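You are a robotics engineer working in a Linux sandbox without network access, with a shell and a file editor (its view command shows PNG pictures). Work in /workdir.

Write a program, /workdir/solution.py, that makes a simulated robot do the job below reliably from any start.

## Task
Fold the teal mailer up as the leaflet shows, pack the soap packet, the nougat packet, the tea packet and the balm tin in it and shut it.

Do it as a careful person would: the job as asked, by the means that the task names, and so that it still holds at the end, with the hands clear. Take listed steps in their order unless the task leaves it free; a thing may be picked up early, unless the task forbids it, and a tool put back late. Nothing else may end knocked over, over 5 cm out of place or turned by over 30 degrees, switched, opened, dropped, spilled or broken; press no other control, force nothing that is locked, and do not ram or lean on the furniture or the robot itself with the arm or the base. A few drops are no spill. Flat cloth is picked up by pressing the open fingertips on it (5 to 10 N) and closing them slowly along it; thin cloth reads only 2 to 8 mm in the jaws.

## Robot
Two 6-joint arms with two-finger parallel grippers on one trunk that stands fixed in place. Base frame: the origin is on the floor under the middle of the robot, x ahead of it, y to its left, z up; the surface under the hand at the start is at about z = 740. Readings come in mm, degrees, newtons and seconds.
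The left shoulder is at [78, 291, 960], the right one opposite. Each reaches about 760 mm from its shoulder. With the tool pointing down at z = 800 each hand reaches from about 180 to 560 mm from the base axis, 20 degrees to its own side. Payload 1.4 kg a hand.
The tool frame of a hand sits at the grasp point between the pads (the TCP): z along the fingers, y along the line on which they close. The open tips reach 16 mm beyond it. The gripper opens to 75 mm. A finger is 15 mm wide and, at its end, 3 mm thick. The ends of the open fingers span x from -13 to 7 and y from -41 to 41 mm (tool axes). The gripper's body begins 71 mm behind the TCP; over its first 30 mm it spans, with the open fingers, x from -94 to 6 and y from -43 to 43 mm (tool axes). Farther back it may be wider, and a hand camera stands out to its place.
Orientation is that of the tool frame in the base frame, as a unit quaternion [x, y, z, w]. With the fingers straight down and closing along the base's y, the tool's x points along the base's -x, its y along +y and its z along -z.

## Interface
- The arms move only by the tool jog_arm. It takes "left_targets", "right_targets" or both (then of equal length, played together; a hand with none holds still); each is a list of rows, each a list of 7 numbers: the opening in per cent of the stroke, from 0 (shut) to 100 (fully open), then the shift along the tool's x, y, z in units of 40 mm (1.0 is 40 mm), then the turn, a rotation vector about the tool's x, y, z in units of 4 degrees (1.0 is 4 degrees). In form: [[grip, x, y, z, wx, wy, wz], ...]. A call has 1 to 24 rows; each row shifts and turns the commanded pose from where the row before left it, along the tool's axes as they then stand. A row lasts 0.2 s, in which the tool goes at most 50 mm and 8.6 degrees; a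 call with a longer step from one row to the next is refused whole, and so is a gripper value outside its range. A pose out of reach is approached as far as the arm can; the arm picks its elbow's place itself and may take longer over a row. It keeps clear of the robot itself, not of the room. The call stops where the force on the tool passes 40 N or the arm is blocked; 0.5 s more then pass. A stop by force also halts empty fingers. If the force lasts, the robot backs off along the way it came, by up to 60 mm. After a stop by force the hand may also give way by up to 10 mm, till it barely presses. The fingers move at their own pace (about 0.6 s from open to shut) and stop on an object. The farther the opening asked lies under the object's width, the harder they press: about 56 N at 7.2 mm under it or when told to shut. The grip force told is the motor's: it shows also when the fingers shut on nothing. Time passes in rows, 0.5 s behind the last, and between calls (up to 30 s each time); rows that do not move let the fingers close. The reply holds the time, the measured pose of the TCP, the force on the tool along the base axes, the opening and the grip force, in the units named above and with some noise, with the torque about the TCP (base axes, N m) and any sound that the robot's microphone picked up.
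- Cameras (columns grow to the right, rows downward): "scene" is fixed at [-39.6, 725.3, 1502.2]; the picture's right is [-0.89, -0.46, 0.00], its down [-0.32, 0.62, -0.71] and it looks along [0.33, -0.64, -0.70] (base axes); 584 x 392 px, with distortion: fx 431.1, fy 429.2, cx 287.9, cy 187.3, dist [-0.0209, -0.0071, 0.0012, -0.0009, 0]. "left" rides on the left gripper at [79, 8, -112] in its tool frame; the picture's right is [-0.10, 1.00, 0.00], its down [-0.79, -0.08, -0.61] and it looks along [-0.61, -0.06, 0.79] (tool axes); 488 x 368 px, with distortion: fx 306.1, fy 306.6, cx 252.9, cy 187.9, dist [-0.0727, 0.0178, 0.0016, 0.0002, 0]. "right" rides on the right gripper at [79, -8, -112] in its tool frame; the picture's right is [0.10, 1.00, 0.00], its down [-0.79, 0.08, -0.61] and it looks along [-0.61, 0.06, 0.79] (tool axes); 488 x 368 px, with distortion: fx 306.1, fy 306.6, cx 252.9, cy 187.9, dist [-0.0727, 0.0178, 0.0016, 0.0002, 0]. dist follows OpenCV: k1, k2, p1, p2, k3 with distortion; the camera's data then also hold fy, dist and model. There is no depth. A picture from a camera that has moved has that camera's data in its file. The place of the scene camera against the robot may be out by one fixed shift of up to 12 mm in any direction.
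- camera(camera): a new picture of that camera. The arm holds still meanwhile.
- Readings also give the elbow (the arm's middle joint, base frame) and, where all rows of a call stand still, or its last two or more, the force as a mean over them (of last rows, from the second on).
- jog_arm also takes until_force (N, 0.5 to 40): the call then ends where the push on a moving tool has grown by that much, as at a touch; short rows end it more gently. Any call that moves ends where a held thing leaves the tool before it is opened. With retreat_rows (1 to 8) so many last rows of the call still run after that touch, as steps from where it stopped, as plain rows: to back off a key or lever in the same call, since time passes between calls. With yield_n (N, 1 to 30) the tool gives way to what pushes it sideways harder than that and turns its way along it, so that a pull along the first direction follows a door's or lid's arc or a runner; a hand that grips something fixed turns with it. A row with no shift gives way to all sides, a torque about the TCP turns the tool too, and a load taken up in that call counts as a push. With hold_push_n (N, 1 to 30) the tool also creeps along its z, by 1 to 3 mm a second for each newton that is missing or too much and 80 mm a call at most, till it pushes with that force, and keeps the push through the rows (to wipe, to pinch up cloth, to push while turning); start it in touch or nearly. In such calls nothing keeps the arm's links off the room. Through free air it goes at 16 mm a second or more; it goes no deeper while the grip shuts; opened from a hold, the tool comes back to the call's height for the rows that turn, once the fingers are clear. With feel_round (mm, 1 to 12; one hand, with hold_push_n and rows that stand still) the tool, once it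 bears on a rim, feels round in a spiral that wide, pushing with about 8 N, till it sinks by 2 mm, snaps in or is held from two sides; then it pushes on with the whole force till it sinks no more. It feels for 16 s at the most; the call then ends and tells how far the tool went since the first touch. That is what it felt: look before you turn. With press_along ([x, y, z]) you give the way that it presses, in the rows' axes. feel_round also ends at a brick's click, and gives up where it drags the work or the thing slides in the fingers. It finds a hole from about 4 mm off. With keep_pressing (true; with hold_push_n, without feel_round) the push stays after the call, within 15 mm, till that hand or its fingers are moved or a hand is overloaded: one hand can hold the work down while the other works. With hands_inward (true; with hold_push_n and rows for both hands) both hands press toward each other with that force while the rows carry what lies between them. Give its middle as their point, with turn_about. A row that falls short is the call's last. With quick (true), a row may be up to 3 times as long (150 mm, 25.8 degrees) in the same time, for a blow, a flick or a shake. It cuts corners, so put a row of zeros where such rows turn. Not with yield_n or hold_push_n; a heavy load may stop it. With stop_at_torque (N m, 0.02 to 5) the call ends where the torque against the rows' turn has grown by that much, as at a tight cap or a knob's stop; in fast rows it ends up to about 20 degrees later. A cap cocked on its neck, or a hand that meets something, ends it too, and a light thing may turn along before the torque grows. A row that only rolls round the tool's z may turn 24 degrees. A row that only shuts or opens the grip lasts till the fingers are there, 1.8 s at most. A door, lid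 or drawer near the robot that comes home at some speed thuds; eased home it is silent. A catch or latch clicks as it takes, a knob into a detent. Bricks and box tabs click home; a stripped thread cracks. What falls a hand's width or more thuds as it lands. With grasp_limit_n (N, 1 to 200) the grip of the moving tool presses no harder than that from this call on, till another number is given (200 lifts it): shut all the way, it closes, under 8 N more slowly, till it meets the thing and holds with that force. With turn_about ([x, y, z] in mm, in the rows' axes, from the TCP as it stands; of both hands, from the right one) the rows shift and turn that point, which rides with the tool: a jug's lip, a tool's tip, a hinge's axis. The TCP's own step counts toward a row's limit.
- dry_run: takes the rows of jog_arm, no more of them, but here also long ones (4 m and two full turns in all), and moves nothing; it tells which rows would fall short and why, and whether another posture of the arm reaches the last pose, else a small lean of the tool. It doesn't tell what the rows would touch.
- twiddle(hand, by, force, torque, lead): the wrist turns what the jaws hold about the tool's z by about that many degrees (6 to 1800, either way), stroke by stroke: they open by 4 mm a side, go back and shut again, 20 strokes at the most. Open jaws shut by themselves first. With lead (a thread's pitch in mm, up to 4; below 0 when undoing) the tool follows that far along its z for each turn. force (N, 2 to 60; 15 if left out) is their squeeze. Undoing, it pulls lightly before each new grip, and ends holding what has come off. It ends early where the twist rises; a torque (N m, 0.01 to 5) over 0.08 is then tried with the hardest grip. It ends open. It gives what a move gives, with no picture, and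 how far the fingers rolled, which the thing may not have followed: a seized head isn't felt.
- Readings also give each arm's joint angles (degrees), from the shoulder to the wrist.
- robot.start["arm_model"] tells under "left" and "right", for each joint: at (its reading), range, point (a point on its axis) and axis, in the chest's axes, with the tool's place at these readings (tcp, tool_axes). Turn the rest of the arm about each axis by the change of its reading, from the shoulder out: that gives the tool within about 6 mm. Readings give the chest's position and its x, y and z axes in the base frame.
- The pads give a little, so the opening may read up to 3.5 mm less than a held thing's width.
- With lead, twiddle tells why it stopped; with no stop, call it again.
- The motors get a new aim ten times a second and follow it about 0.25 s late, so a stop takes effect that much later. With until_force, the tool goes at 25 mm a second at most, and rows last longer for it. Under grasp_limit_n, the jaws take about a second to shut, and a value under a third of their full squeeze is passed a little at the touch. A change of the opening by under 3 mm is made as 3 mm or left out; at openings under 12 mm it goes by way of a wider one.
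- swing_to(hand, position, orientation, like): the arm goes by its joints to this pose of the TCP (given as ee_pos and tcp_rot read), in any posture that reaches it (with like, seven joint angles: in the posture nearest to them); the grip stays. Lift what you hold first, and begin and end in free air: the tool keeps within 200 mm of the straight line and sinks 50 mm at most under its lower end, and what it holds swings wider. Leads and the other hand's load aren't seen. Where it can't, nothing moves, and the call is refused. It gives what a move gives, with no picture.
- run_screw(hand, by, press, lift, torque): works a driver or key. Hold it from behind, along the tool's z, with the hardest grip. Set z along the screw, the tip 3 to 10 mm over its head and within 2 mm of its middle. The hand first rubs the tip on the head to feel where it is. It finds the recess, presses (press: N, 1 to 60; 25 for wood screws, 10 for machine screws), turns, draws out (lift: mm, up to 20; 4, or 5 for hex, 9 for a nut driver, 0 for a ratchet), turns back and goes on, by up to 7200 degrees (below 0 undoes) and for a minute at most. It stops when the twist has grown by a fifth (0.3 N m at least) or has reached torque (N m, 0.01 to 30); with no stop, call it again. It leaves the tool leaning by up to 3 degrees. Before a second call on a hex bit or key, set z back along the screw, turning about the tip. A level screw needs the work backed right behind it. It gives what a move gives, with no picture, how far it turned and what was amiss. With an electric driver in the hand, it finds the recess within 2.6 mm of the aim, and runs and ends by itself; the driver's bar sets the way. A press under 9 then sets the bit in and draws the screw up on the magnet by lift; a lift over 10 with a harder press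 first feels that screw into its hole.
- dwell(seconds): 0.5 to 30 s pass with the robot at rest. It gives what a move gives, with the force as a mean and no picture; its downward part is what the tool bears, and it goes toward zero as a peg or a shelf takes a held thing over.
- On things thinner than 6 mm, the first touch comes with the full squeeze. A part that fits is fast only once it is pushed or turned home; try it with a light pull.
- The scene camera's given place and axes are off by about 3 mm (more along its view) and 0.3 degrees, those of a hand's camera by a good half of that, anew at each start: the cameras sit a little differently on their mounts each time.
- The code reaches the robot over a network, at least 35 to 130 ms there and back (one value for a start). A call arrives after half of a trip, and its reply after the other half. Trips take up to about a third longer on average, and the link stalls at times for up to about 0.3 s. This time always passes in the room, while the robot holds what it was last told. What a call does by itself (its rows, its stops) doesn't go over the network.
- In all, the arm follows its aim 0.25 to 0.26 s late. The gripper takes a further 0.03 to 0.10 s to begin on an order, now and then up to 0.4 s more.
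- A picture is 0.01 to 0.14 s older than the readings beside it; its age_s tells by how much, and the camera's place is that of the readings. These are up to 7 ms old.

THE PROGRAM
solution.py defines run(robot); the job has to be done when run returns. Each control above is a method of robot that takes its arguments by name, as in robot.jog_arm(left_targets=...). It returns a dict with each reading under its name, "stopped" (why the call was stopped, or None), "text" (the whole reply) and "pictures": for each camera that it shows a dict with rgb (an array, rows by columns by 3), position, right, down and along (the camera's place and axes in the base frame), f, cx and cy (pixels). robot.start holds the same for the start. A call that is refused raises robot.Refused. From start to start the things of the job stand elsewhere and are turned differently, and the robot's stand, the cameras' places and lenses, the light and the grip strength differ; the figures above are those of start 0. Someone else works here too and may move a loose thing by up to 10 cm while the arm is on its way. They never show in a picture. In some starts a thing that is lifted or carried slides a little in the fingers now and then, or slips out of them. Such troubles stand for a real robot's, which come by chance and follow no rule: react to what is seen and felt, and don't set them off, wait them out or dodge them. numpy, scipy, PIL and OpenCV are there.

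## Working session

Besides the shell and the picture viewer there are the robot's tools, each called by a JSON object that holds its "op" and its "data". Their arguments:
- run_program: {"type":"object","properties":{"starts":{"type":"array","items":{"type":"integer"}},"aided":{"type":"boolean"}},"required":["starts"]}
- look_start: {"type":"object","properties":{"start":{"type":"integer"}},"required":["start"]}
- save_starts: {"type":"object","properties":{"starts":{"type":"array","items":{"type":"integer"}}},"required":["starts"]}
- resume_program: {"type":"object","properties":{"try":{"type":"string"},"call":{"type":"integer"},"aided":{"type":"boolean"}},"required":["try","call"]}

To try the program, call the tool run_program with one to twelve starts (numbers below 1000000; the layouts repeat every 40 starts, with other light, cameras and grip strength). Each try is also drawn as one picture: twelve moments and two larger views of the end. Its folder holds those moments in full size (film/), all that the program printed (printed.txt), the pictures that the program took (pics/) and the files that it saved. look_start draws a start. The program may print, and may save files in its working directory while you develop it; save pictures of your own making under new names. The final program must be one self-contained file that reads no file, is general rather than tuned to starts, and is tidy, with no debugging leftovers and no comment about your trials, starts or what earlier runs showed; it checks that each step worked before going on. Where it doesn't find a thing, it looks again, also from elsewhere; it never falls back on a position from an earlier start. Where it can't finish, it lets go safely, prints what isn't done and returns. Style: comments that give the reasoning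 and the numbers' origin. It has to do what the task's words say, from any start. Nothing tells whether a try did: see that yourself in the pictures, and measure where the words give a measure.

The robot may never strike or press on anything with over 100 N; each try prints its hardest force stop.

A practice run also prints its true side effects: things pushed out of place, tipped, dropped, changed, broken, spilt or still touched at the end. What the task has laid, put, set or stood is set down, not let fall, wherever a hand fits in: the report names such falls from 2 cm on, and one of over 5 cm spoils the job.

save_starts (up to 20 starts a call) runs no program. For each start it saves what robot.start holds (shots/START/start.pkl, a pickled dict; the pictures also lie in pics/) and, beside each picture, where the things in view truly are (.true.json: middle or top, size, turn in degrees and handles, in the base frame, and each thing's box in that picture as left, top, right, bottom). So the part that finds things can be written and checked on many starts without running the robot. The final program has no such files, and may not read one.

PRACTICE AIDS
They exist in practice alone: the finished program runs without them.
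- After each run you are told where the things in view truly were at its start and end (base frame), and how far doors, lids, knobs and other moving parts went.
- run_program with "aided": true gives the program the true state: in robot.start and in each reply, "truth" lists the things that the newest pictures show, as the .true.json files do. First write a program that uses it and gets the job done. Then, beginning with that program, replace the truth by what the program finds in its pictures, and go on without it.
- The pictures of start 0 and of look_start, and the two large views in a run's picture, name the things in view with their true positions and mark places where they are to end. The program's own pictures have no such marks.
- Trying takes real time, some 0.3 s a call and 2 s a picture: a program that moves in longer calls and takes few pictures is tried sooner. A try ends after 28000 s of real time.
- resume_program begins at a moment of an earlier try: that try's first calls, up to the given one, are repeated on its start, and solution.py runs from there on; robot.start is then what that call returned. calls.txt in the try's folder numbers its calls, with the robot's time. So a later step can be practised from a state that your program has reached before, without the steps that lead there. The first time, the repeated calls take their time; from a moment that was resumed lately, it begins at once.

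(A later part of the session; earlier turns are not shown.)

{"op": "run_program", "data": {"starts": [20,21,22,23,24,25,26,27,28,29]}}

```text
start 20: the program ran to its end; ended at 1708 s after 1026 calls; force stops 0; side effects: none; picture: runs/121_start20/film.png
truly, at the start (base frame, mm): teal mailer middle [337.0, 9.0, 741.0], turned -160.0 degrees; soap packet middle [203.0, 233.0, 751.0], turned -161.0 degrees; teal mailer inside top [338.0, 6.0, 743.0], turned -160.0 degrees; nougat packet middle [335.0, 251.0, 750.0], turned 55.0 degrees; tea packet middle [352.0, -339.0, 751.0], turned 43.0 degrees; balm tin middle [218.0, -325.0, 751.0], turned -151.0 degrees; teal mailer front wall middle [308.0, 90.0, 741.0], turned to 0.0 degrees (shut 90.0, open 0.0); teal mailer right lid wing middle [293.0, -188.0, 741.0], turned to 0.0 degrees (shut 90.0, open 0.0); teal mailer lid middle [395.0, -150.0, 741.0], turned to -0.0 degrees (shut 90.0, open 0.0); teal mailer tuck flap middle [422.0, -225.0, 741.0], turned to -0.0 degrees (shut 90.0, open 0.0); teal mailer left front ear middle [421.0, 129.0, 741.0], turned to -0.0 degrees (shut 90.0, open 0.0); teal mailer right back ear middle [253.0, -111.0, 741.0], turned to 0.0 degrees (shut 90.0, open 0.0); teal mailer back wall middle [366.0, -71.0, 741.0], turned to -0.0 degrees (shut 90.0, open 0.0); teal mailer right front ear middle [195.0, 48.0, 741.0], turned to -0.0 degrees (shut 90.0, open 0.0); teal mailer left outer wall middle [457.0, 53.0, 741.0], turned to -0.0 degrees (shut 90.0, open 0.0); teal mailer right outer wall middle [217.0, -34.0, 741.0], turned to -0.0 degrees (shut 90.0, open 0.0)
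truly, at the end (base frame, mm): tea packet middle [446.0, -43.0, 754.0], turned 86.0 degrees; balm tin middle [445.0, 34.0, 754.0], turned -59.0 degrees; teal mailer right wall top middle [447.0, -100.0, 799.0], turned to 92.2 degrees (shut 90.0, open 0.0); teal mailer left wall top middle [457.0, 90.0, 800.0], turned to 88.8 degrees (shut 90.0, open 0.0); teal mailer right lid wing middle [446.0, -86.0, 782.0], turned to 103.8 degrees (shut 90.0, open 0.0); teal mailer left lid wing middle [455.0, 78.0, 781.0], turned to 102.2 degrees (shut 90.0, open 0.0); teal mailer right outer wall middle [447.0, -103.0, 771.0], turned to 89.5 degrees (shut 90.0, open 0.0); teal mailer left outer wall middle [458.0, 94.0, 771.0], turned to 89.5 degrees (shut 90.0, open 0.0); teal mailer tuck flap middle [398.0, -2.0, 779.0], turned to 93.4 degrees (shut 90.0, open 0.0); teal mailer front wall middle [396.0, -2.0, 770.0], turned to 89.2 degrees (shut 90.0, open 0.0); teal mailer lid middle [453.0, -5.0, 802.0], turned to 86.0 degrees (shut 90.0, open 0.0); teal mailer back wall middle [508.0, -8.0, 771.0], turned to 91.3 degrees (shut 90.0, open 0.0)
truly, parts that move: teal mailer front wall turns from 90 (shut) to 0 (open) degrees: 0 at the start, 0 to 139 on the way, 89.2 at the end; teal mailer right lid wing turns from 90 (shut) to 0 (open) degrees: 0 at the start, 0 to 172 on the way, 103.8 at the end; teal mailer lid turns from 90 (shut) to 0 (open) degrees: -0 at the start, -6.9 to 86.3 on the way, 86 at the end; teal mailer tuck flap turns from 90 (shut) to 0 (open) degrees: -0 at the start, -0 to 115.9 on the way, 93.4 at the end; teal mailer left front ear turns from 90 (shut) to 0 (open) degrees: -0 at the start, -8.7 to 153 on the way, 89.5 at the end; teal mailer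 right back ear turns from 90 (shut) to 0 (open) degrees: 0 at the start, -1.3 to 126.3 on the way, 89.5 at the end; teal mailer back wall turns from 90 (shut) to 0 (open) degrees: -0 at the start, -0 to 135.6 on the way, 91.3 at the end; teal mailer right front ear turns from 90 (shut) to 0 (open) degrees: -0 at the start, -8.7 to 135.6 on the way, 89.5 at the end
The mailer is folded, packed and shut.

start 21: the program ran to its end; ended at 1904 s after 1102 calls; force stops 0; side effects: none; picture: runs/121_start21/film.png
truly, at the start (base frame, mm): teal mailer middle [312.0, 37.0, 741.0], turned -110.0 degrees; soap packet middle [477.0, 374.0, 751.0], turned 61.0 degrees; teal mailer inside top [316.0, 36.0, 743.0], turned -110.0 degrees; nougat packet middle [507.0, 209.0, 750.0], turned -15.0 degrees; tea packet middle [301.0, -285.0, 751.0], turned -85.0 degrees; balm tin middle [468.0, -234.0, 751.0], turned 57.0 degrees; teal mailer right back ear middle [349.0, -104.0, 741.0], turned to -0.0 degrees (shut 90.0, open 0.0); teal mailer right wall top middle [256.0, -113.0, 741.0], turned to 0.0 degrees (shut 90.0, open 0.0); teal mailer right outer wall middle [268.0, -82.0, 741.0], turned to -0.0 degrees (shut 90.0, open 0.0); teal mailer right inner wall middle [245.0, -142.0, 741.0], turned to 0.0 degrees (shut 90.0, open 0.0); teal mailer right lid wing middle [434.0, -123.0, 741.0], turned to 0.0 degrees (shut 90.0, open 0.0); teal mailer back wall middle [392.0, 8.0, 741.0], turned to -0.0 degrees (shut 90.0, open 0.0); teal mailer lid middle [471.0, -22.0, 741.0], turned to -0.0 degrees (shut 90.0, open 0.0); teal mailer front wall middle [232.0, 67.0, 741.0], turned to 0.0 degrees (shut 90.0, open 0.0); teal mailer tuck flap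 middle [546.0, -49.0, 741.0], turned to -0.0 degrees (shut 90.0, open 0.0); teal mailer left back ear middle [433.0, 120.0, 741.0], turned to 0.0 degrees (shut 90.0, open 0.0)
truly, at the end (base frame, mm): teal mailer left wall top middle [464.0, 106.0, 800.0], turned to 87.8 degrees (shut 90.0, open 0.0); teal mailer right wall top middle [461.0, -85.0, 799.0], turned to 93.6 degrees (shut 90.0, open 0.0); teal mailer right outer wall middle [461.0, -88.0, 771.0], turned to 89.5 degrees (shut 90.0, open 0.0); teal mailer left outer wall middle [464.0, 109.0, 771.0], turned to 89.5 degrees (shut 90.0, open 0.0); teal mailer left lid wing middle [464.0, 93.0, 776.0], turned to 102.3 degrees (shut 90.0, open 0.0); teal mailer right lid wing middle [462.0, -72.0, 776.0], turned to 102.3 degrees (shut 90.0, open 0.0); teal mailer left inner wall middle [464.0, 102.0, 771.0], turned to 91.5 degrees (shut 90.0, open 0.0); teal mailer right inner wall middle [461.0, -81.0, 771.0], turned to 85.7 degrees (shut 90.0, open 0.0); teal mailer front wall middle [406.0, 11.0, 770.0], turned to 89.3 degrees (shut 90.0, open 0.0); teal mailer tuck flap middle [409.0, 11.0, 769.0], turned to 88.2 degrees (shut 90.0, open 0.0); teal mailer lid middle [463.0, 10.0, 797.0], turned to 91.3 degrees (shut 90.0, open 0.0); teal mailer back wall middle [518.0, 10.0, 771.0], turned to 91.1 degrees (shut 90.0, open 0.0)
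truly, parts that move: teal mailer right back ear turns from 90 (shut) to 0 (open) degrees: -0 at the start, -1.2 to 129.1 on the way, 89.5 at the end; teal mailer right wall top turns from 90 (shut) to 0 (open) degrees: 0 at the start, -0.6 to 95 on the way, 93.6 at the end; teal mailer right outer wall turns from 90 (shut) to 0 (open) degrees: -0 at the start, -0 to 90.4 on the way, 89.5 at the end; teal mailer right inner wall turns from 90 (shut) to 0 (open) degrees: 0 at the start, 0 to 109.8 on the way, 85.7 at the end; teal mailer right lid wing turns from 90 (shut) to 0 (open) degrees: 0 at the start, -1.2 to 172 on the way, 102.3 at the end; teal mailer back wall turns from 90 (shut) to 0 (open) degrees: -0 at the start, -0.1 to 136.1 on the way, 91.1 at the end; teal mailer lid turns from 90 (shut) to 0 (open) degrees: -0 at the start, -6.7 to 91.3 on the way, 91.3 at the end; teal mailer front wall turns from 90 (shut) to 0 (open) degrees: 0 at the start, 0 to 139 on the way, 89.3 at the end
The mailer is folded, packed and shut.

start 22: the program ran to its end; ended at 1990 s after 1140 calls; force stops 0; side effects: none; picture: runs/121_start22/film.png
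truly, at the start (base frame, mm): teal mailer middle [397.0, -16.0, 741.0], turned -38.0 degrees; soap packet middle [346.0, 228.0, 751.0], turned -148.0 degrees; teal mailer inside top [400.0, -13.0, 743.0], turned -38.0 degrees; nougat packet middle [320.0, 363.0, 750.0], turned 57.0 degrees; tea packet middle [412.0, -386.0, 751.0], turned 150.0 degrees; balm tin middle [427.0, -242.0, 751.0], turned 27.0 degrees; teal mailer left back ear middle [355.0, 124.0, 741.0], turned to 0.0 degrees (shut 90.0, open 0.0); teal mailer left outer wall middle [297.0, 63.0, 741.0], turned to -0.0 degrees (shut 90.0, open 0.0); teal mailer left wall top middle [272.0, 83.0, 741.0], turned to 0.0 degrees (shut 90.0, open 0.0); teal mailer left inner wall middle [247.0, 103.0, 741.0], turned to 0.0 degrees (shut 90.0, open 0.0); teal mailer right front ear middle [439.0, -156.0, 741.0], turned to -0.0 degrees (shut 90.0, open 0.0); teal mailer front wall middle [344.0, -83.0, 741.0], turned to 0.0 degrees (shut 90.0, open 0.0); teal mailer left lid wing middle [418.0, 185.0, 741.0], turned to 0.0 degrees (shut 90.0, open 0.0); teal mailer left front ear middle [251.0, -8.0, 741.0], turned to -0.0 degrees (shut 90.0, open 0.0); teal mailer back wall middle [450.0, 51.0, 741.0], turned to -0.0 degrees (shut 90.0, open 0.0); teal mailer right outer wall middle [497.0, -95.0, 741.0], turned to -0.0 degrees (shut 90.0, open 0.0)
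truly, at the end (base frame, mm): teal mailer right wall top middle [455.0, -108.0, 799.0], turned to 93.6 degrees (shut 90.0, open 0.0); teal mailer left wall top middle [472.0, 82.0, 800.0], turned to 87.4 degrees (shut 90.0, open 0.0); teal mailer right lid wing middle [456.0, -95.0, 778.0], turned to 103.5 degrees (shut 90.0, open 0.0); teal mailer right outer wall middle [455.0, -111.0, 771.0], turned to 89.5 degrees (shut 90.0, open 0.0); teal mailer right inner wall middle [455.0, -104.0, 771.0], turned to 85.7 degrees (shut 90.0, open 0.0); teal mailer left lid wing middle [470.0, 69.0, 778.0], turned to 102.2 degrees (shut 90.0, open 0.0); teal mailer left outer wall middle [472.0, 85.0, 771.0], turned to 89.5 degrees (shut 90.0, open 0.0); teal mailer left inner wall middle [471.0, 78.0, 771.0], turned to 91.9 degrees (shut 90.0, open 0.0); teal mailer tuck flap middle [410.0, -8.0, 772.0], turned to 89.9 degrees (shut 90.0, open 0.0); teal mailer front wall middle [407.0, -8.0, 770.0], turned to 89.1 degrees (shut 90.0, open 0.0); teal mailer lid middle [464.0, -13.0, 799.0], turned to 89.7 degrees (shut 90.0, open 0.0); teal mailer back wall middle [519.0, -18.0, 771.0], turned to 91.3 degrees (shut 90.0, open 0.0)
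truly, parts that move: teal mailer left back ear turns from 90 (shut) to 0 (open) degrees: 0 at the start, -9.7 to 166.7 on the way, 89.5 at the end; teal mailer left outer wall turns from 90 (shut) to 0 (open) degrees: -0 at the start, -0.1 to 90.6 on the way, 89.5 at the end; teal mailer left wall top turns from 90 (shut) to 0 (open) degrees: 0 at the start, -1 to 98.6 on the way, 87.4 at the end; teal mailer left inner wall turns from 90 (shut) to 0 (open) degrees: 0 at the start, -0.1 to 108.9 on the way, 91.9 at the end; teal mailer right front ear turns from 90 (shut) to 0 (open) degrees: -0 at the start, -8.2 to 135.9 on the way, 89.5 at the end; teal mailer front wall turns from 90 (shut) to 0 (open) degrees: 0 at the start, 0 to 138.8 on the way, 89.1 at the end; teal mailer left lid wing turns from 90 (shut) to 0 (open) degrees: 0 at the start, -6.5 to 172 on the way, 102.2 at the end; teal mailer left front ear turns from 90 (shut) to 0 (open) degrees: -0 at the start, -8.2 to 171.9 on the way, 89.5 at the end
The mailer is folded, packed and shut.

start 23: the program ran to its end; ended at 1659 s after 983 calls; force stops 0; side effects: none; picture: runs/121_start23/film.png
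truly, at the start (base frame, mm): teal mailer middle [248.0, -98.0, 741.0], turned -71.0 degrees; soap packet middle [331.0, 217.0, 751.0], turned -100.0 degrees; teal mailer inside top [251.0, -97.0, 743.0], turned -71.0 degrees; nougat packet middle [466.0, 280.0, 750.0], turned -132.0 degrees; tea packet middle [291.0, -380.0, 751.0], turned -79.0 degrees; balm tin middle [265.0, -459.0, 751.0], turned 94.0 degrees; teal mailer left back ear middle [288.0, 42.0, 741.0], turned to 0.0 degrees (shut 90.0, open 0.0); teal mailer right inner wall middle [310.0, -280.0, 741.0], turned to 0.0 degrees (shut 90.0, open 0.0); teal mailer right wall top middle [300.0, -250.0, 741.0], turned to 0.0 degrees (shut 90.0, open 0.0); teal mailer left outer wall middle [206.0, 22.0, 741.0], turned to -0.0 degrees (shut 90.0, open 0.0); teal mailer left wall top middle [195.0, 53.0, 741.0], turned to 0.0 degrees (shut 90.0, open 0.0); teal mailer right outer wall middle [289.0, -219.0, 741.0], turned to -0.0 degrees (shut 90.0, open 0.0); teal mailer right back ear middle [366.0, -184.0, 741.0], turned to 0.0 degrees (shut 90.0, open 0.0); teal mailer left inner wall middle [185.0, 83.0, 741.0], turned to 0.0 degrees (shut 90.0, open 0.0); teal mailer left lid wing middle [373.0, 60.0, 741.0], turned to 0.0 degrees (shut 90.0, open 0.0); teal mailer back wall middle [328.0, -70.0, 741.0], turned to -0.0 degrees (shut 90.0, open 0.0)
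truly, at the end (base frame, mm): teal mailer right wall top middle [461.0, -107.0, 799.0], turned to 92.8 degrees (shut 90.0, open 0.0); teal mailer left wall top middle [472.0, 83.0, 800.0], turned to 87.4 degrees (shut 90.0, open 0.0); teal mailer right lid wing middle [462.0, -94.0, 778.0], turned to 103.8 degrees (shut 90.0, open 0.0); teal mailer right outer wall middle [461.0, -110.0, 771.0], turned to 89.5 degrees (shut 90.0, open 0.0); teal mailer right inner wall middle [462.0, -103.0, 771.0], turned to 86.5 degrees (shut 90.0, open 0.0); teal mailer left lid wing middle [471.0, 70.0, 778.0], turned to 102.3 degrees (shut 90.0, open 0.0); teal mailer left outer wall middle [472.0, 86.0, 771.0], turned to 89.5 degrees (shut 90.0, open 0.0); teal mailer left inner wall middle [472.0, 79.0, 771.0], turned to 91.9 degrees (shut 90.0, open 0.0); teal mailer tuck flap middle [413.0, -9.0, 773.0], turned to 90.3 degrees (shut 90.0, open 0.0); teal mailer front wall middle [410.0, -9.0, 770.0], turned to 89.1 degrees (shut 90.0, open 0.0); teal mailer lid middle [467.0, -12.0, 799.0], turned to 89.3 degrees (shut 90.0, open 0.0); teal mailer back wall middle [522.0, -15.0, 771.0], turned to 91.3 degrees (shut 90.0, open 0.0)
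truly, parts that move: teal mailer left back ear turns from 90 (shut) to 0 (open) degrees: 0 at the start, -1 to 161.6 on the way, 89.5 at the end; teal mailer right inner wall turns from 90 (shut) to 0 (open) degrees: 0 at the start, -0.1 to 111.2 on the way, 86.5 at the end; teal mailer right wall top turns from 90 (shut) to 0 (open) degrees: 0 at the start, 0 to 94.3 on the way, 92.8 at the end; teal mailer left outer wall turns from 90 (shut) to 0 (open) degrees: -0 at the start, -0.1 to 90.4 on the way, 89.5 at the end; teal mailer left wall top turns from 90 (shut) to 0 (open) degrees: 0 at the start, -0.8 to 98.6 on the way, 87.4 at the end; teal mailer right outer wall turns from 90 (shut) to 0 (open) degrees: -0 at the start, -0.1 to 90.4 on the way, 89.5 at the end; teal mailer right back ear turns from 90 (shut) to 0 (open) degrees: 0 at the start, -4.5 to 124.6 on the way, 89.5 at the end; teal mailer left inner wall turns from 90 (shut) to 0 (open) degrees: 0 at the start, -0.1 to 105.7 on the way, 91.9 at the end
The mailer is folded, packed and shut.

start 24: the program ran to its end; ended at 1778 s after 1047 calls; force stops 0; side effects: none; picture: runs/121_start24/film.png
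truly, at the start (base frame, mm): teal mailer middle [394.0, 17.0, 741.0], turned -81.0 degrees; soap packet middle [340.0, 297.0, 751.0], turned -118.0 degrees; teal mailer inside top [398.0, 17.0, 743.0], turned -81.0 degrees; nougat packet middle [495.0, 256.0, 750.0], turned 107.0 degrees; tea packet middle [603.0, -237.0, 751.0], turned -180.0 degrees; balm tin middle [286.0, -328.0, 751.0], turned 32.0 degrees; teal mailer right front ear middle [329.0, -115.0, 741.0], turned to -0.0 degrees (shut 90.0, open 0.0); teal mailer right outer wall middle [414.0, -109.0, 741.0], turned to -0.0 degrees (shut 90.0, open 0.0); teal mailer front wall middle [310.0, 4.0, 741.0], turned to 0.0 degrees (shut 90.0, open 0.0); teal mailer right wall top middle [419.0, -141.0, 741.0], turned to 0.0 degrees (shut 90.0, open 0.0); teal mailer left front ear middle [292.0, 122.0, 741.0], turned to -0.0 degrees (shut 90.0, open 0.0); teal mailer right inner wall middle [424.0, -173.0, 741.0], turned to 0.0 degrees (shut 90.0, open 0.0); teal mailer left wall top middle [369.0, 175.0, 741.0], turned to 0.0 degrees (shut 90.0, open 0.0); teal mailer left outer wall middle [374.0, 143.0, 741.0], turned to -0.0 degrees (shut 90.0, open 0.0); teal mailer left inner wall middle [365.0, 206.0, 741.0], turned to 0.0 degrees (shut 90.0, open 0.0); teal mailer right back ear middle [496.0, -89.0, 741.0], turned to 0.0 degrees (shut 90.0, open 0.0)
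truly, at the end (base frame, mm): teal mailer right wall top middle [455.0, -88.0, 799.0], turned to 93.3 degrees (shut 90.0, open 0.0); teal mailer left wall top middle [459.0, 102.0, 799.0], turned to 91.2 degrees (shut 90.0, open 0.0); teal mailer right lid wing middle [454.0, -75.0, 781.0], turned to 103.6 degrees (shut 90.0, open 0.0); teal mailer left lid wing middle [457.0, 90.0, 781.0], turned to 102.2 degrees (shut 90.0, open 0.0); teal mailer right outer wall middle [455.0, -91.0, 771.0], turned to 89.5 degrees (shut 90.0, open 0.0); teal mailer left outer wall middle [459.0, 106.0, 771.0], turned to 89.5 degrees (shut 90.0, open 0.0); teal mailer tuck flap middle [403.0, 8.0, 778.0], turned to 92.9 degrees (shut 90.0, open 0.0); teal mailer front wall middle [400.0, 8.0, 770.0], turned to 89.1 degrees (shut 90.0, open 0.0); teal mailer lid middle [457.0, 7.0, 802.0], turned to 86.6 degrees (shut 90.0, open 0.0); teal mailer back wall middle [513.0, 6.0, 771.0], turned to 91.3 degrees (shut 90.0, open 0.0)
truly, parts that move: teal mailer right front ear turns from 90 (shut) to 0 (open) degrees: -0 at the start, -6 to 132.8 on the way, 89.5 at the end; teal mailer right outer wall turns from 90 (shut) to 0 (open) degrees: -0 at the start, -0.1 to 90.4 on the way, 89.5 at the end; teal mailer front wall turns from 90 (shut) to 0 (open) degrees: 0 at the start, 0 to 137.7 on the way, 89.1 at the end; teal mailer right wall top turns from 90 (shut) to 0 (open) degrees: 0 at the start, 0 to 94.8 on the way, 93.3 at the end; teal mailer left front ear turns from 90 (shut) to 0 (open) degrees: -0 at the start, -6 to 139.1 on the way, 89.5 at the end; teal mailer right inner wall turns from 90 (shut) to 0 (open) degrees: 0 at the start, 0 to 110.6 on the way, 86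 at the end; teal mailer left wall top turns from 90 (shut) to 0 (open) degrees: 0 at the start, 0 to 98.9 on the way, 91.2 at the end; teal mailer left outer wall turns from 90 (shut) to 0 (open) degrees: -0 at the start, -0.1 to 90.4 on the way, 89.5 at the end
The mailer is folded, packed and shut.

start 25: the program ran to its end; ended at 1709 s after 987 calls; force stops 2, the hardest at 40 N; side effects: none; picture: runs/121_start25/film.png
truly, at the start (base frame, mm): teal mailer middle [437.0, 52.0, 741.0], turned -15.0 degrees; soap packet middle [254.0, 246.0, 751.0], turned -168.0 degrees; teal mailer inside top [438.0, 56.0, 743.0], turned -15.0 degrees; nougat packet middle [321.0, 430.0, 750.0], turned -16.0 degrees; tea packet middle [368.0, -147.0, 751.0], turned -84.0 degrees; balm tin middle [336.0, -445.0, 751.0], turned 170.0 degrees; teal mailer left front ear middle [300.0, 1.0, 741.0], turned to -0.0 degrees (shut 90.0, open 0.0); teal mailer front wall middle [415.0, -30.0, 741.0], turned to 0.0 degrees (shut 90.0, open 0.0); teal mailer left wall top middle [282.0, 93.0, 741.0], turned to 0.0 degrees (shut 90.0, open 0.0); teal mailer left outer wall middle [313.0, 85.0, 741.0], turned to -0.0 degrees (shut 90.0, open 0.0); teal mailer left back ear middle [342.0, 164.0, 741.0], turned to 0.0 degrees (shut 90.0, open 0.0); teal mailer left inner wall middle [251.0, 101.0, 741.0], turned to 0.0 degrees (shut 90.0, open 0.0); teal mailer left lid wing middle [375.0, 244.0, 741.0], turned to 0.0 degrees (shut 90.0, open 0.0); teal mailer back wall middle [459.0, 135.0, 741.0], turned to -0.0 degrees (shut 90.0, open 0.0); teal mailer right front ear middle [531.0, -59.0, 741.0], turned to -0.0 degrees (shut 90.0, open 0.0); teal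 mailer lid middle [480.0, 216.0, 741.0], turned to -0.0 degrees (shut 90.0, open 0.0)
truly, at the end (base frame, mm): teal mailer right wall top middle [457.0, -96.0, 799.0], turned to 93.4 degrees (shut 90.0, open 0.0); teal mailer left wall top middle [452.0, 95.0, 799.0], turned to 92.4 degrees (shut 90.0, open 0.0); teal mailer right outer wall middle [458.0, -99.0, 771.0], turned to 89.5 degrees (shut 90.0, open 0.0); teal mailer right lid wing middle [458.0, -83.0, 776.0], turned to 102.9 degrees (shut 90.0, open 0.0); teal mailer right inner wall middle [457.0, -92.0, 771.0], turned to 85.9 degrees (shut 90.0, open 0.0); teal mailer left outer wall middle [452.0, 98.0, 771.0], turned to 89.5 degrees (shut 90.0, open 0.0); teal mailer left lid wing middle [453.0, 82.0, 776.0], turned to 102.3 degrees (shut 90.0, open 0.0); teal mailer left inner wall middle [453.0, 91.0, 771.0], turned to 86.9 degrees (shut 90.0, open 0.0); teal mailer front wall middle [398.0, -2.0, 770.0], turned to 89.5 degrees (shut 90.0, open 0.0); teal mailer tuck flap middle [401.0, -2.0, 769.0], turned to 88.0 degrees (shut 90.0, open 0.0); teal mailer lid middle [456.0, 0.0, 797.0], turned to 91.5 degrees (shut 90.0, open 0.0); teal mailer back wall middle [511.0, 1.0, 771.0], turned to 90.9 degrees (shut 90.0, open 0.0)
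truly, parts that move: teal mailer left front ear turns from 90 (shut) to 0 (open) degrees: -0 at the start, -18.7 to 152.8 on the way, 89.5 at the end; teal mailer front wall turns from 90 (shut) to 0 (open) degrees: 0 at the start, 0 to 143 on the way, 89.5 at the end; teal mailer left wall top turns from 90 (shut) to 0 (open) degrees: 0 at the start, -0.9 to 98.8 on the way, 92.4 at the end; teal mailer left outer wall turns from 90 (shut) to 0 (open) degrees: -0 at the start, -0.1 to 90.4 on the way, 89.5 at the end; teal mailer left back ear turns from 90 (shut) to 0 (open) degrees: 0 at the start, -3.4 to 163.7 on the way, 89.5 at the end; teal mailer left inner wall turns from 90 (shut) to 0 (open) degrees: 0 at the start, -0.2 to 107 on the way, 86.9 at the end; teal mailer left lid wing turns from 90 (shut) to 0 (open) degrees: 0 at the start, -0.8 to 172 on the way, 102.3 at the end; teal mailer back wall turns from 90 (shut) to 0 (open) degrees: -0 at the start, -0.1 to 136.3 on the way, 90.9 at the end
The mailer is folded, packed and shut.

start 26: the program ran to its end; ended at 1727 s after 1016 calls; force stops 1, the hardest at 44 N; side effects: none; picture: runs/121_start26/film.png
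truly, at the start (base frame, mm): teal mailer middle [399.0, -145.0, 741.0], turned -57.0 degrees; soap packet middle [557.0, 159.0, 751.0], turned -90.0 degrees; teal mailer inside top [403.0, -143.0, 743.0], turned -57.0 degrees; nougat packet middle [440.0, 154.0, 750.0], turned -125.0 degrees; tea packet middle [298.0, -324.0, 751.0], turned 36.0 degrees; balm tin middle [528.0, -488.0, 751.0], turned -178.0 degrees; teal mailer left inner wall middle [295.0, 15.0, 741.0], turned to 0.0 degrees (shut 90.0, open 0.0); teal mailer left wall top middle [312.0, -11.0, 741.0], turned to 0.0 degrees (shut 90.0, open 0.0); teal mailer left outer wall middle [330.0, -38.0, 741.0], turned to -0.0 degrees (shut 90.0, open 0.0); teal mailer front wall middle [328.0, -192.0, 741.0], turned to 0.0 degrees (shut 90.0, open 0.0); teal mailer left front ear middle [263.0, -91.0, 741.0], turned to -0.0 degrees (shut 90.0, open 0.0); teal mailer right front ear middle [395.0, -291.0, 741.0], turned to -0.0 degrees (shut 90.0, open 0.0); teal mailer left back ear middle [404.0, 1.0, 741.0], turned to 0.0 degrees (shut 90.0, open 0.0); teal mailer right outer wall middle [469.0, -252.0, 741.0], turned to -0.0 degrees (shut 90.0, open 0.0); teal mailer right wall top middle [487.0, -279.0, 741.0], turned to 0.0 degrees (shut 90.0, open 0.0); teal mailer left lid wing middle [483.0, 39.0, 741.0], turned to 0.0 degrees (shut 90.0, open 0.0)
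truly, at the end (base frame, mm): teal mailer right wall top middle [461.0, -96.0, 799.0], turned to 93.7 degrees (shut 90.0, open 0.0); teal mailer left wall top middle [465.0, 95.0, 800.0], turned to 88.4 degrees (shut 90.0, open 0.0); teal mailer right lid wing middle [460.0, -83.0, 779.0], turned to 102.8 degrees (shut 90.0, open 0.0); teal mailer right outer wall middle [460.0, -99.0, 771.0], turned to 89.5 degrees (shut 90.0, open 0.0); teal mailer right inner wall middle [461.0, -92.0, 771.0], turned to 85.6 degrees (shut 90.0, open 0.0); teal mailer left lid wing middle [464.0, 82.0, 779.0], turned to 102.2 degrees (shut 90.0, open 0.0); teal mailer left outer wall middle [465.0, 98.0, 771.0], turned to 89.5 degrees (shut 90.0, open 0.0); teal mailer left inner wall middle [465.0, 91.0, 771.0], turned to 90.9 degrees (shut 90.0, open 0.0); teal mailer tuck flap middle [409.0, 1.0, 773.0], turned to 90.6 degrees (shut 90.0, open 0.0); teal mailer front wall middle [406.0, 1.0, 770.0], turned to 89.1 degrees (shut 90.0, open 0.0); teal mailer lid middle [463.0, 0.0, 799.0], turned to 89.0 degrees (shut 90.0, open 0.0); teal mailer back wall middle [519.0, -2.0, 771.0], turned to 91.2 degrees (shut 90.0, open 0.0)
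truly, parts that move: teal mailer left inner wall turns from 90 (shut) to 0 (open) degrees: 0 at the start, -0.1 to 110.3 on the way, 90.9 at the end; teal mailer left wall top turns from 90 (shut) to 0 (open) degrees: 0 at the start, -0.1 to 98.8 on the way, 88.4 at the end; teal mailer left outer wall turns from 90 (shut) to 0 (open) degrees: -0 at the start, -0 to 90.4 on the way, 89.5 at the end; teal mailer front wall turns from 90 (shut) to 0 (open) degrees: 0 at the start, 0 to 143.5 on the way, 89.1 at the end; teal mailer left front ear turns from 90 (shut) to 0 (open) degrees: -0 at the start, -20.2 to 137.9 on the way, 89.5 at the end; teal mailer right front ear turns from 90 (shut) to 0 (open) degrees: -0 at the start, -20.2 to 136.1 on the way, 89.5 at the end; teal mailer left back ear turns from 90 (shut) to 0 (open) degrees: 0 at the start, -1.1 to 162.6 on the way, 89.5 at the end; teal mailer right outer wall turns from 90 (shut) to 0 (open) degrees: -0 at the start, -0.1 to 90.4 on the way, 89.5 at the end
The mailer is folded, packed and shut.

start 27: the program ran to its end; ended at 1770 s after 1030 calls; force stops 0; side effects: none; picture: runs/121_start27/film.png
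truly, at the start (base frame, mm): teal mailer middle [317.0, -111.0, 741.0], turned 21.0 degrees; soap packet middle [348.0, 299.0, 751.0], turned 3.0 degrees; teal mailer inside top [315.0, -107.0, 743.0], turned 21.0 degrees; nougat packet middle [473.0, 332.0, 750.0], turned -64.0 degrees; tea packet middle [354.0, -292.0, 751.0], turned 99.0 degrees; balm tin middle [296.0, -400.0, 751.0], turned -46.0 degrees; teal mailer front wall middle [347.0, -190.0, 741.0], turned to 0.0 degrees (shut 90.0, open 0.0); teal mailer right lid wing middle [358.0, 87.0, 741.0], turned to 0.0 degrees (shut 90.0, open 0.0); teal mailer lid middle [257.0, 48.0, 741.0], turned to -0.0 degrees (shut 90.0, open 0.0); teal mailer right back ear middle [399.0, 11.0, 741.0], turned to 0.0 degrees (shut 90.0, open 0.0); teal mailer tuck flap middle [228.0, 123.0, 741.0], turned to -0.0 degrees (shut 90.0, open 0.0); teal mailer back wall middle [286.0, -30.0, 741.0], turned to -0.0 degrees (shut 90.0, open 0.0); teal mailer right front ear middle [459.0, -147.0, 741.0], turned to -0.0 degrees (shut 90.0, open 0.0); teal mailer left front ear middle [234.0, -232.0, 741.0], turned to -0.0 degrees (shut 90.0, open 0.0); teal mailer right outer wall middle [436.0, -65.0, 741.0], turned to -0.0 degrees (shut 90.0, open 0.0); teal mailer left outer wall middle [198.0, -156.0, 741.0], turned to -0.0 degrees (shut 90.0, open 0.0)
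truly, at the end (base frame, mm): teal mailer middle [461.0, -16.0, 741.0], turned -93.0 degrees; teal mailer right wall top middle [455.0, -111.0, 799.0], turned to 93.4 degrees (shut 90.0, open 0.0); teal mailer left wall top middle [466.0, 79.0, 800.0], turned to 88.0 degrees (shut 90.0, open 0.0); teal mailer right lid wing middle [455.0, -98.0, 779.0], turned to 103.9 degrees (shut 90.0, open 0.0); teal mailer right outer wall middle [455.0, -115.0, 771.0], turned to 89.5 degrees (shut 90.0, open 0.0); teal mailer right inner wall middle [455.0, -108.0, 771.0], turned to 85.9 degrees (shut 90.0, open 0.0); teal mailer left lid wing middle [465.0, 66.0, 779.0], turned to 102.3 degrees (shut 90.0, open 0.0); teal mailer left outer wall middle [467.0, 82.0, 771.0], turned to 89.5 degrees (shut 90.0, open 0.0); teal mailer left inner wall middle [466.0, 75.0, 771.0], turned to 91.3 degrees (shut 90.0, open 0.0); teal mailer tuck flap middle [407.0, -13.0, 774.0], turned to 90.8 degrees (shut 90.0, open 0.0); teal mailer front wall middle [404.0, -13.0, 770.0], turned to 89.1 degrees (shut 90.0, open 0.0); teal mailer lid middle [461.0, -16.0, 799.0], turned to 88.8 degrees (shut 90.0, open 0.0); teal mailer back wall middle [516.0, -20.0, 771.0], turned to 91.3 degrees (shut 90.0, open 0.0)
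truly, parts that move: teal mailer front wall turns from 90 (shut) to 0 (open) degrees: 0 at the start, -0.1 to 139 on the way, 89.1 at the end; teal mailer right lid wing turns from 90 (shut) to 0 (open) degrees: 0 at the start, 0 to 172 on the way, 103.9 at the end; teal mailer lid turns from 90 (shut) to 0 (open) degrees: -0 at the start, -4.2 to 89 on the way, 88.8 at the end; teal mailer right back ear turns from 90 (shut) to 0 (open) degrees: 0 at the start, -3.9 to 124.6 on the way, 89.5 at the end; teal mailer tuck flap turns from 90 (shut) to 0 (open) degrees: -0 at the start, -0.1 to 115.9 on the way, 90.8 at the end; teal mailer back wall turns from 90 (shut) to 0 (open) degrees: -0 at the start, -0 to 136.6 on the way, 91.3 at the end; teal mailer right front ear turns from 90 (shut) to 0 (open) degrees: -0 at the start, -8.8 to 135.1 on the way, 89.5 at the end; teal mailer left front ear turns from 90 (shut) to 0 (open) degrees: -0 at the start, -8.8 to 140.5 on the way, 89.5 at the end
The mailer is folded, packed and shut.

start 28: the program ran to its end; ended at 1756 s after 1026 calls; force stops 0; side effects: none; picture: runs/121_start28/film.png
truly, at the start (base frame, mm): teal mailer middle [313.0, -13.0, 741.0], turned -80.0 degrees; soap packet middle [430.0, 223.0, 751.0], turned -46.0 degrees; teal mailer inside top [317.0, -12.0, 743.0], turned -80.0 degrees; nougat packet middle [261.0, 287.0, 750.0], turned -148.0 degrees; tea packet middle [575.0, -213.0, 751.0], turned 68.0 degrees; balm tin middle [469.0, -401.0, 751.0], turned 61.0 degrees; teal mailer left outer wall middle [291.0, 113.0, 741.0], turned to -0.0 degrees (shut 90.0, open 0.0); teal mailer left front ear middle [209.0, 90.0, 741.0], turned to -0.0 degrees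 (shut 90.0, open 0.0); teal mailer left wall top middle [285.0, 144.0, 741.0], turned to 0.0 degrees (shut 90.0, open 0.0); teal mailer left inner wall middle [279.0, 176.0, 741.0], turned to 0.0 degrees (shut 90.0, open 0.0); teal mailer front wall middle [229.0, -28.0, 741.0], turned to 0.0 degrees (shut 90.0, open 0.0); teal mailer left back ear middle [375.0, 120.0, 741.0], turned to 0.0 degrees (shut 90.0, open 0.0); teal mailer back wall middle [398.0, 2.0, 741.0], turned to -0.0 degrees (shut 90.0, open 0.0); teal mailer left lid wing middle [462.0, 124.0, 741.0], turned to 0.0 degrees (shut 90.0, open 0.0); teal mailer right front ear middle [252.0, -146.0, 741.0], turned to -0.0 degrees (shut 90.0, open 0.0); teal mailer right outer wall middle [336.0, -138.0, 741.0], turned to -0.0 degrees (shut 90.0, open 0.0)
truly, at the end (base frame, mm): teal mailer left wall top middle [459.0, 107.0, 799.0], turned to 93.5 degrees (shut 90.0, open 0.0); teal mailer right wall top middle [456.0, -83.0, 799.0], turned to 93.4 degrees (shut 90.0, open 0.0); teal mailer left lid wing middle [458.0, 95.0, 779.0], turned to 102.2 degrees (shut 90.0, open 0.0); teal mailer left outer wall middle [459.0, 111.0, 771.0], turned to 89.5 degrees (shut 90.0, open 0.0); teal mailer right lid wing middle [456.0, -70.0, 779.0], turned to 103.6 degrees (shut 90.0, open 0.0); teal mailer right outer wall middle [456.0, -86.0, 771.0], turned to 89.5 degrees (shut 90.0, open 0.0); teal mailer left inner wall middle [459.0, 104.0, 771.0], turned to 85.8 degrees (shut 90.0, open 0.0); teal mailer right inner wall middle [456.0, -79.0, 771.0], turned to 85.9 degrees (shut 90.0, open 0.0); teal mailer tuck flap middle [404.0, 13.0, 774.0], turned to 91.1 degrees (shut 90.0, open 0.0); teal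 mailer front wall middle [401.0, 13.0, 770.0], turned to 89.1 degrees (shut 90.0, open 0.0); teal mailer lid middle [458.0, 12.0, 800.0], turned to 88.5 degrees (shut 90.0, open 0.0); teal mailer back wall middle [513.0, 12.0, 771.0], turned to 91.3 degrees (shut 90.0, open 0.0)
truly, parts that move: teal mailer left outer wall turns from 90 (shut) to 0 (open) degrees: -0 at the start, -0.1 to 90.4 on the way, 89.5 at the end; teal mailer left front ear turns from 90 (shut) to 0 (open) degrees: -0 at the start, -11.1 to 135.8 on the way, 89.5 at the end; teal mailer left wall top turns from 90 (shut) to 0 (open) degrees: 0 at the start, -0.2 to 98.6 on the way, 93.5 at the end; teal mailer left inner wall turns from 90 (shut) to 0 (open) degrees: 0 at the start, 0 to 107.3 on the way, 85.8 at the end; teal mailer front wall turns from 90 (shut) to 0 (open) degrees: 0 at the start, 0 to 140.1 on the way, 89.1 at the end; teal mailer left back ear turns from 90 (shut) to 0 (open) degrees: 0 at the start, -3.5 to 166.6 on the way, 89.5 at the end; teal mailer back wall turns from 90 (shut) to 0 (open) degrees: -0 at the start, -0 to 136.3 on the way, 91.3 at the end; teal mailer left lid wing turns from 90 (shut) to 0 (open) degrees: 0 at the start, -1.4 to 172 on the way, 102.2 at the end
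The mailer is folded, packed and shut.

start 29: the program ran to its end; ended at 1916 s after 1167 calls; force stops 0; side effects: none; picture: runs/121_start29/film.png
truly, at the start (base frame, mm): teal mailer middle [309.0, -45.0, 741.0], turned -105.0 degrees; soap packet middle [288.0, 252.0, 751.0], turned -60.0 degrees; teal mailer inside top [313.0, -46.0, 743.0], turned -105.0 degrees; nougat packet middle [547.0, 152.0, 750.0], turned -150.0 degrees; tea packet middle [379.0, -305.0, 751.0], turned -132.0 degrees; balm tin middle [521.0, -303.0, 751.0], turned 166.0 degrees; teal mailer left wall top middle [349.0, 110.0, 741.0], turned to 0.0 degrees (shut 90.0, open 0.0); teal mailer left outer wall middle [341.0, 79.0, 741.0], turned to -0.0 degrees (shut 90.0, open 0.0); teal mailer left inner wall middle [357.0, 141.0, 741.0], turned to 0.0 degrees (shut 90.0, open 0.0); teal mailer right inner wall middle [261.0, -230.0, 741.0], turned to 0.0 degrees (shut 90.0, open 0.0); teal mailer right wall top middle [269.0, -200.0, 741.0], turned to 0.0 degrees (shut 90.0, open 0.0); teal mailer left front ear middle [258.0, 92.0, 741.0], turned to -0.0 degrees (shut 90.0, open 0.0); teal mailer right back ear middle [360.0, -182.0, 741.0], turned to 0.0 degrees (shut 90.0, open 0.0); teal mailer right outer wall middle [277.0, -168.0, 741.0], turned to -0.0 degrees (shut 90.0, open 0.0); teal mailer left back ear middle [421.0, 50.0, 741.0], turned to 0.0 degrees (shut 90.0, open 0.0); teal mailer right lid wing middle [447.0, -192.0, 741.0], turned to 0.0 degrees (shut 90.0, open 0.0)
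truly, at the end (base frame, mm): teal mailer middle [508.0, -53.0, 741.0], turned -123.0 degrees; soap packet middle [536.0, -6.0, 754.0], turned -99.0 degrees; teal mailer inside top [511.0, -55.0, 743.0], turned -123.0 degrees; nougat packet middle [530.0, -78.0, 753.0], turned 61.0 degrees; tea packet middle [482.0, -81.0, 754.0], turned -120.0 degrees; balm tin middle [496.0, -10.0, 765.0], turned 98.0 degrees; teal mailer right lid wing middle [493.0, -172.0, 855.0], turned to -1.1 degrees (shut 90.0, open 0.0); teal mailer right wall top middle [456.0, -133.0, 799.0], turned to 93.3 degrees (shut 90.0, open 0.0); teal mailer right outer wall middle [455.0, -136.0, 771.0], turned to 89.5 degrees (shut 90.0, open 0.0); teal mailer tuck flap middle [539.0, -73.0, 932.0], turned to 15.4 degrees (shut 90.0, open 0.0); teal mailer right inner wall middle [459.0, -130.0, 771.0], turned to 86.0 degrees (shut 90.0, open 0.0); teal mailer lid middle [551.0, -81.0, 854.0], turned to 6.9 degrees (shut 90.0, open 0.0); teal mailer front wall middle [460.0, -23.0, 770.0], turned to 89.2 degrees (shut 90.0, open 0.0); teal mailer back wall middle [556.0, -84.0, 771.0], turned to 89.1 degrees (shut 90.0, open 0.0); teal mailer left front ear middle [532.0, 44.0, 770.0], turned to 89.5 degrees (shut 90.0, open 0.0); teal mailer left wall top middle [559.0, 27.0, 799.0], turned to 93.5 degrees (shut 90.0, open 0.0)
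truly, parts that move: teal mailer left wall top turns from 90 (shut) to 0 (open) degrees: 0 at the start, -1.3 to 98.5 on the way, 93.5 at the end; teal mailer left outer wall turns from 90 (shut) to 0 (open) degrees: -0 at the start, -0.1 to 90.6 on the way, 89.5 at the end; teal mailer left inner wall turns from 90 (shut) to 0 (open) degrees: 0 at the start, 0 to 111.4 on the way, 85.7 at the end; teal mailer right inner wall turns from 90 (shut) to 0 (open) degrees: 0 at the start, -1.2 to 123.1 on the way, 86 at the end; teal mailer right wall top turns from 90 (shut) to 0 (open) degrees: 0 at the start, 0 to 94.8 on the way, 93.3 at the end; teal mailer left front ear turns from 90 (shut) to 0 (open) degrees: -0 at the start, -2.7 to 172 on the way, 89.5 at the end; teal mailer right back ear turns from 90 (shut) to 0 (open) degrees: 0 at the start, -1.1 to 129.4 on the way, 89.5 at the end; teal mailer right outer wall turns from 90 (shut) to 0 (open) degrees: -0 at the start, -0.1 to 90.5 on the way, 89.5 at the end
Stopped because the left arm can't reach where it has to go. Not done: pack the four things, fold the lid's wings, shut the lid.
```

View /workdir/runs/121_start29/film.png

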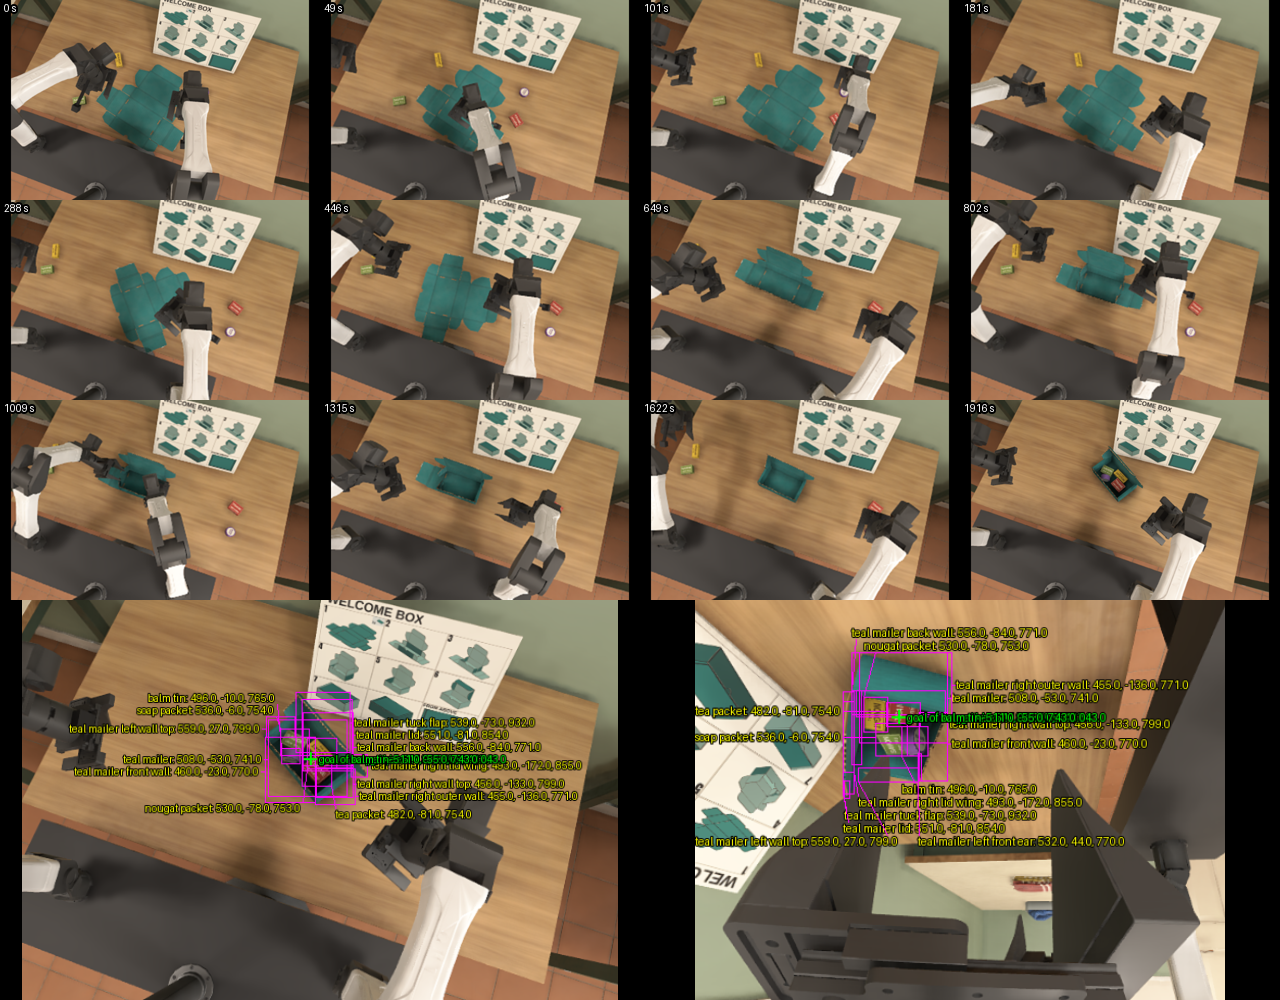

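```bash
cd /workdir; ls runs/121_start29; ls runs/121_start29/pics | grep png | tail -60 | tr '\n' ' '; echo; tail -5 runs/121_start29/calls.txt | cut -c1-300; grep -n -i "stop" runs/121_start2[569]/calls.txt | cut -c1-220 | tail -20
```

```text
calls.txt
film
film.png
pics
printed.txt
solution.py
395_left.png 397_right.png 400_left.png 402_right.png 413_left.png 415_right.png 418_left.png 420_right.png 454_left.png 456_right.png 459_left.png 461_right.png 476_left.png 478_right.png 481_left.png 483_right.png 527_left.png 529_right.png 532_left.png 534_right.png 578_left.png 580_right.png 583_left.png 585_right.png 602_left.png 604_right.png 607_left.png 609_right.png 625_left.png 627_right.png 631_left.png 633_right.png 725_left.png 727_right.png 730_left.png 732_right.png 810_left.png 812_right.png 815_left.png 817_right.png 843_left.png 845_right.png 848_left.png 850_right.png 864_left.png 866_right.png 869_left.png 871_right.png 895_left.png 897_right.png 900_left.png 902_right.png 917_left.png 919_right.png 922_left.png 924_right.png 950_left.png 952_right.png 955_left.png 957_right.png 
1163 1911.0 s jog_arm
1164 1911.8 s jog_arm
1165 1914.8 s jog_arm
1166 1915.6 s jog_arm
1167 1916.4 s jog_arm
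```

```bash
cd /workdir && awk '$1>=940 && $4!="dwell"{printf "%s:%d%s ", $1,$2,($4=="jog_arm"?"":"["substr($4,1,3)"]")}' runs/121_start29/calls.txt; echo; ls runs/121_start29/film; for s in 25 26; do grep swing runs/121_start$s/calls.txt | awk '{printf "%s:%d ",$1,$2}'; echo; done
```

```text
940:1566[swi] 941:1567[swi] 942:1568 943:1573 944:1575 945:1578 946:1579 947:1581 948:1582 949:1584 950:1590 951:1591 953:1592[cam] 955:1593[cam] 956:1596 958:1597[cam] 960:1598[cam] 961:1601 962:1604 964:1605[cam] 965:1608 967:1609[cam] 969:1610[cam] 970:1612 972:1614[cam] 974:1615[cam] 975:1618 977:1619[cam] 978:1621 979:1624 981:1625[cam] 982:1626 983:1627 984:1628 985:1630 986:1631 987:1632 988:1636 989:1637 990:1641 991:1646 992:1647 993:1648 994:1649 995:1650 996:1651 997:1653 998:1654 999:1657 1000:1661 1002:1662[cam] 1004:1663[cam] 1005:1665 1007:1666[cam] 1009:1667[cam] 1010:1671 1012:1672[cam] 1013:1674 1014:1677 1016:1679[cam] 1017:1680 1018:1681 1019:1682 1020:1683 1021:1687 1022:1688 1023:1690 1024:1694 1025:1695 1026:1697 1027:1698 1028:1699 1029:1700 1030:1703 1031:1707 1033:1708[cam] 1035:1709[cam] 1036:1711 1038:1712[cam] 1040:1713[cam] 1041:1716 1043:1718[cam] 1044:1720 1045:1722 1047:1723[cam] 1048:1725 1049:1726 1050:1727 1051:1728 1052:1732 1053:1734 1054:1736 1055:1740 1056:1741 1057:1743 1058:1744 1059:1745 1060:1747 1061:1750 1062:1754 1064:1755[cam] 1066:1756[cam] 1067:1758 1069:1760[cam] 1071:1761[cam] 1072:1764 1074:1765[cam] 1075:1767 1076:1770 1078:1771[cam] 1079:1773 1080:1774 1081:1775 1082:1778 1083:1780 1084:1782 1085:1785 1086:1786 1087:1788 1088:1789 1089:1790 1090:1792 1091:1793 1092:1796 1093:1799 1094:1802 1095:1805 1096:1806 1097:1806 1098:1809 1099:1810 1100:1813 1101:1814 1102:1815 1103:1818 1104:1819 1105:1822 1106:1822 1107:1823 1108:1826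 1109:1827 1110:1830 1111:1831 1112:1832 1113:1835 1114:1835 1115:1838 1116:1839 1117:1840 1118:1843 1119:1844 1120:1847 1121:1847 1122:1848 1123:1850 1125:1851[cam] 1127:1852[cam] 1128:1855 1130:1856[cam] 1132:1857[cam] 1133:1859 1134:1861 1135:1864 1136:1865 1137:1866 1138:1869 1139:1870 1140:1873 1141:1873 1142:1874 1143:1877 1144:1878 1145:1881 1146:1882 1147:1882 1148:1885 1149:1886 1150:1889 1151:1890 1152:1891 1153:1894 1154:1895 1155:1898 1156:1898 1157:1899 1158:1902 1159:1903 1160:1906 1161:1907 1162:1908 1163:1911 1164:1911 1165:1914 1166:1915 1167:1916 
00_0s.png
01_49s.png
02_101s.png
03_181s.png
04_288s.png
05_446s.png
06_649s.png
07_802s.png
08_1009s.png
09_1315s.png
10_1622s.png
11_1916s.png
218:358 219:359 221:361 222:362 224:364 225:365 968:1685 969:1685 
181:290 182:291 265:431 266:432 285:464 286:465 
```

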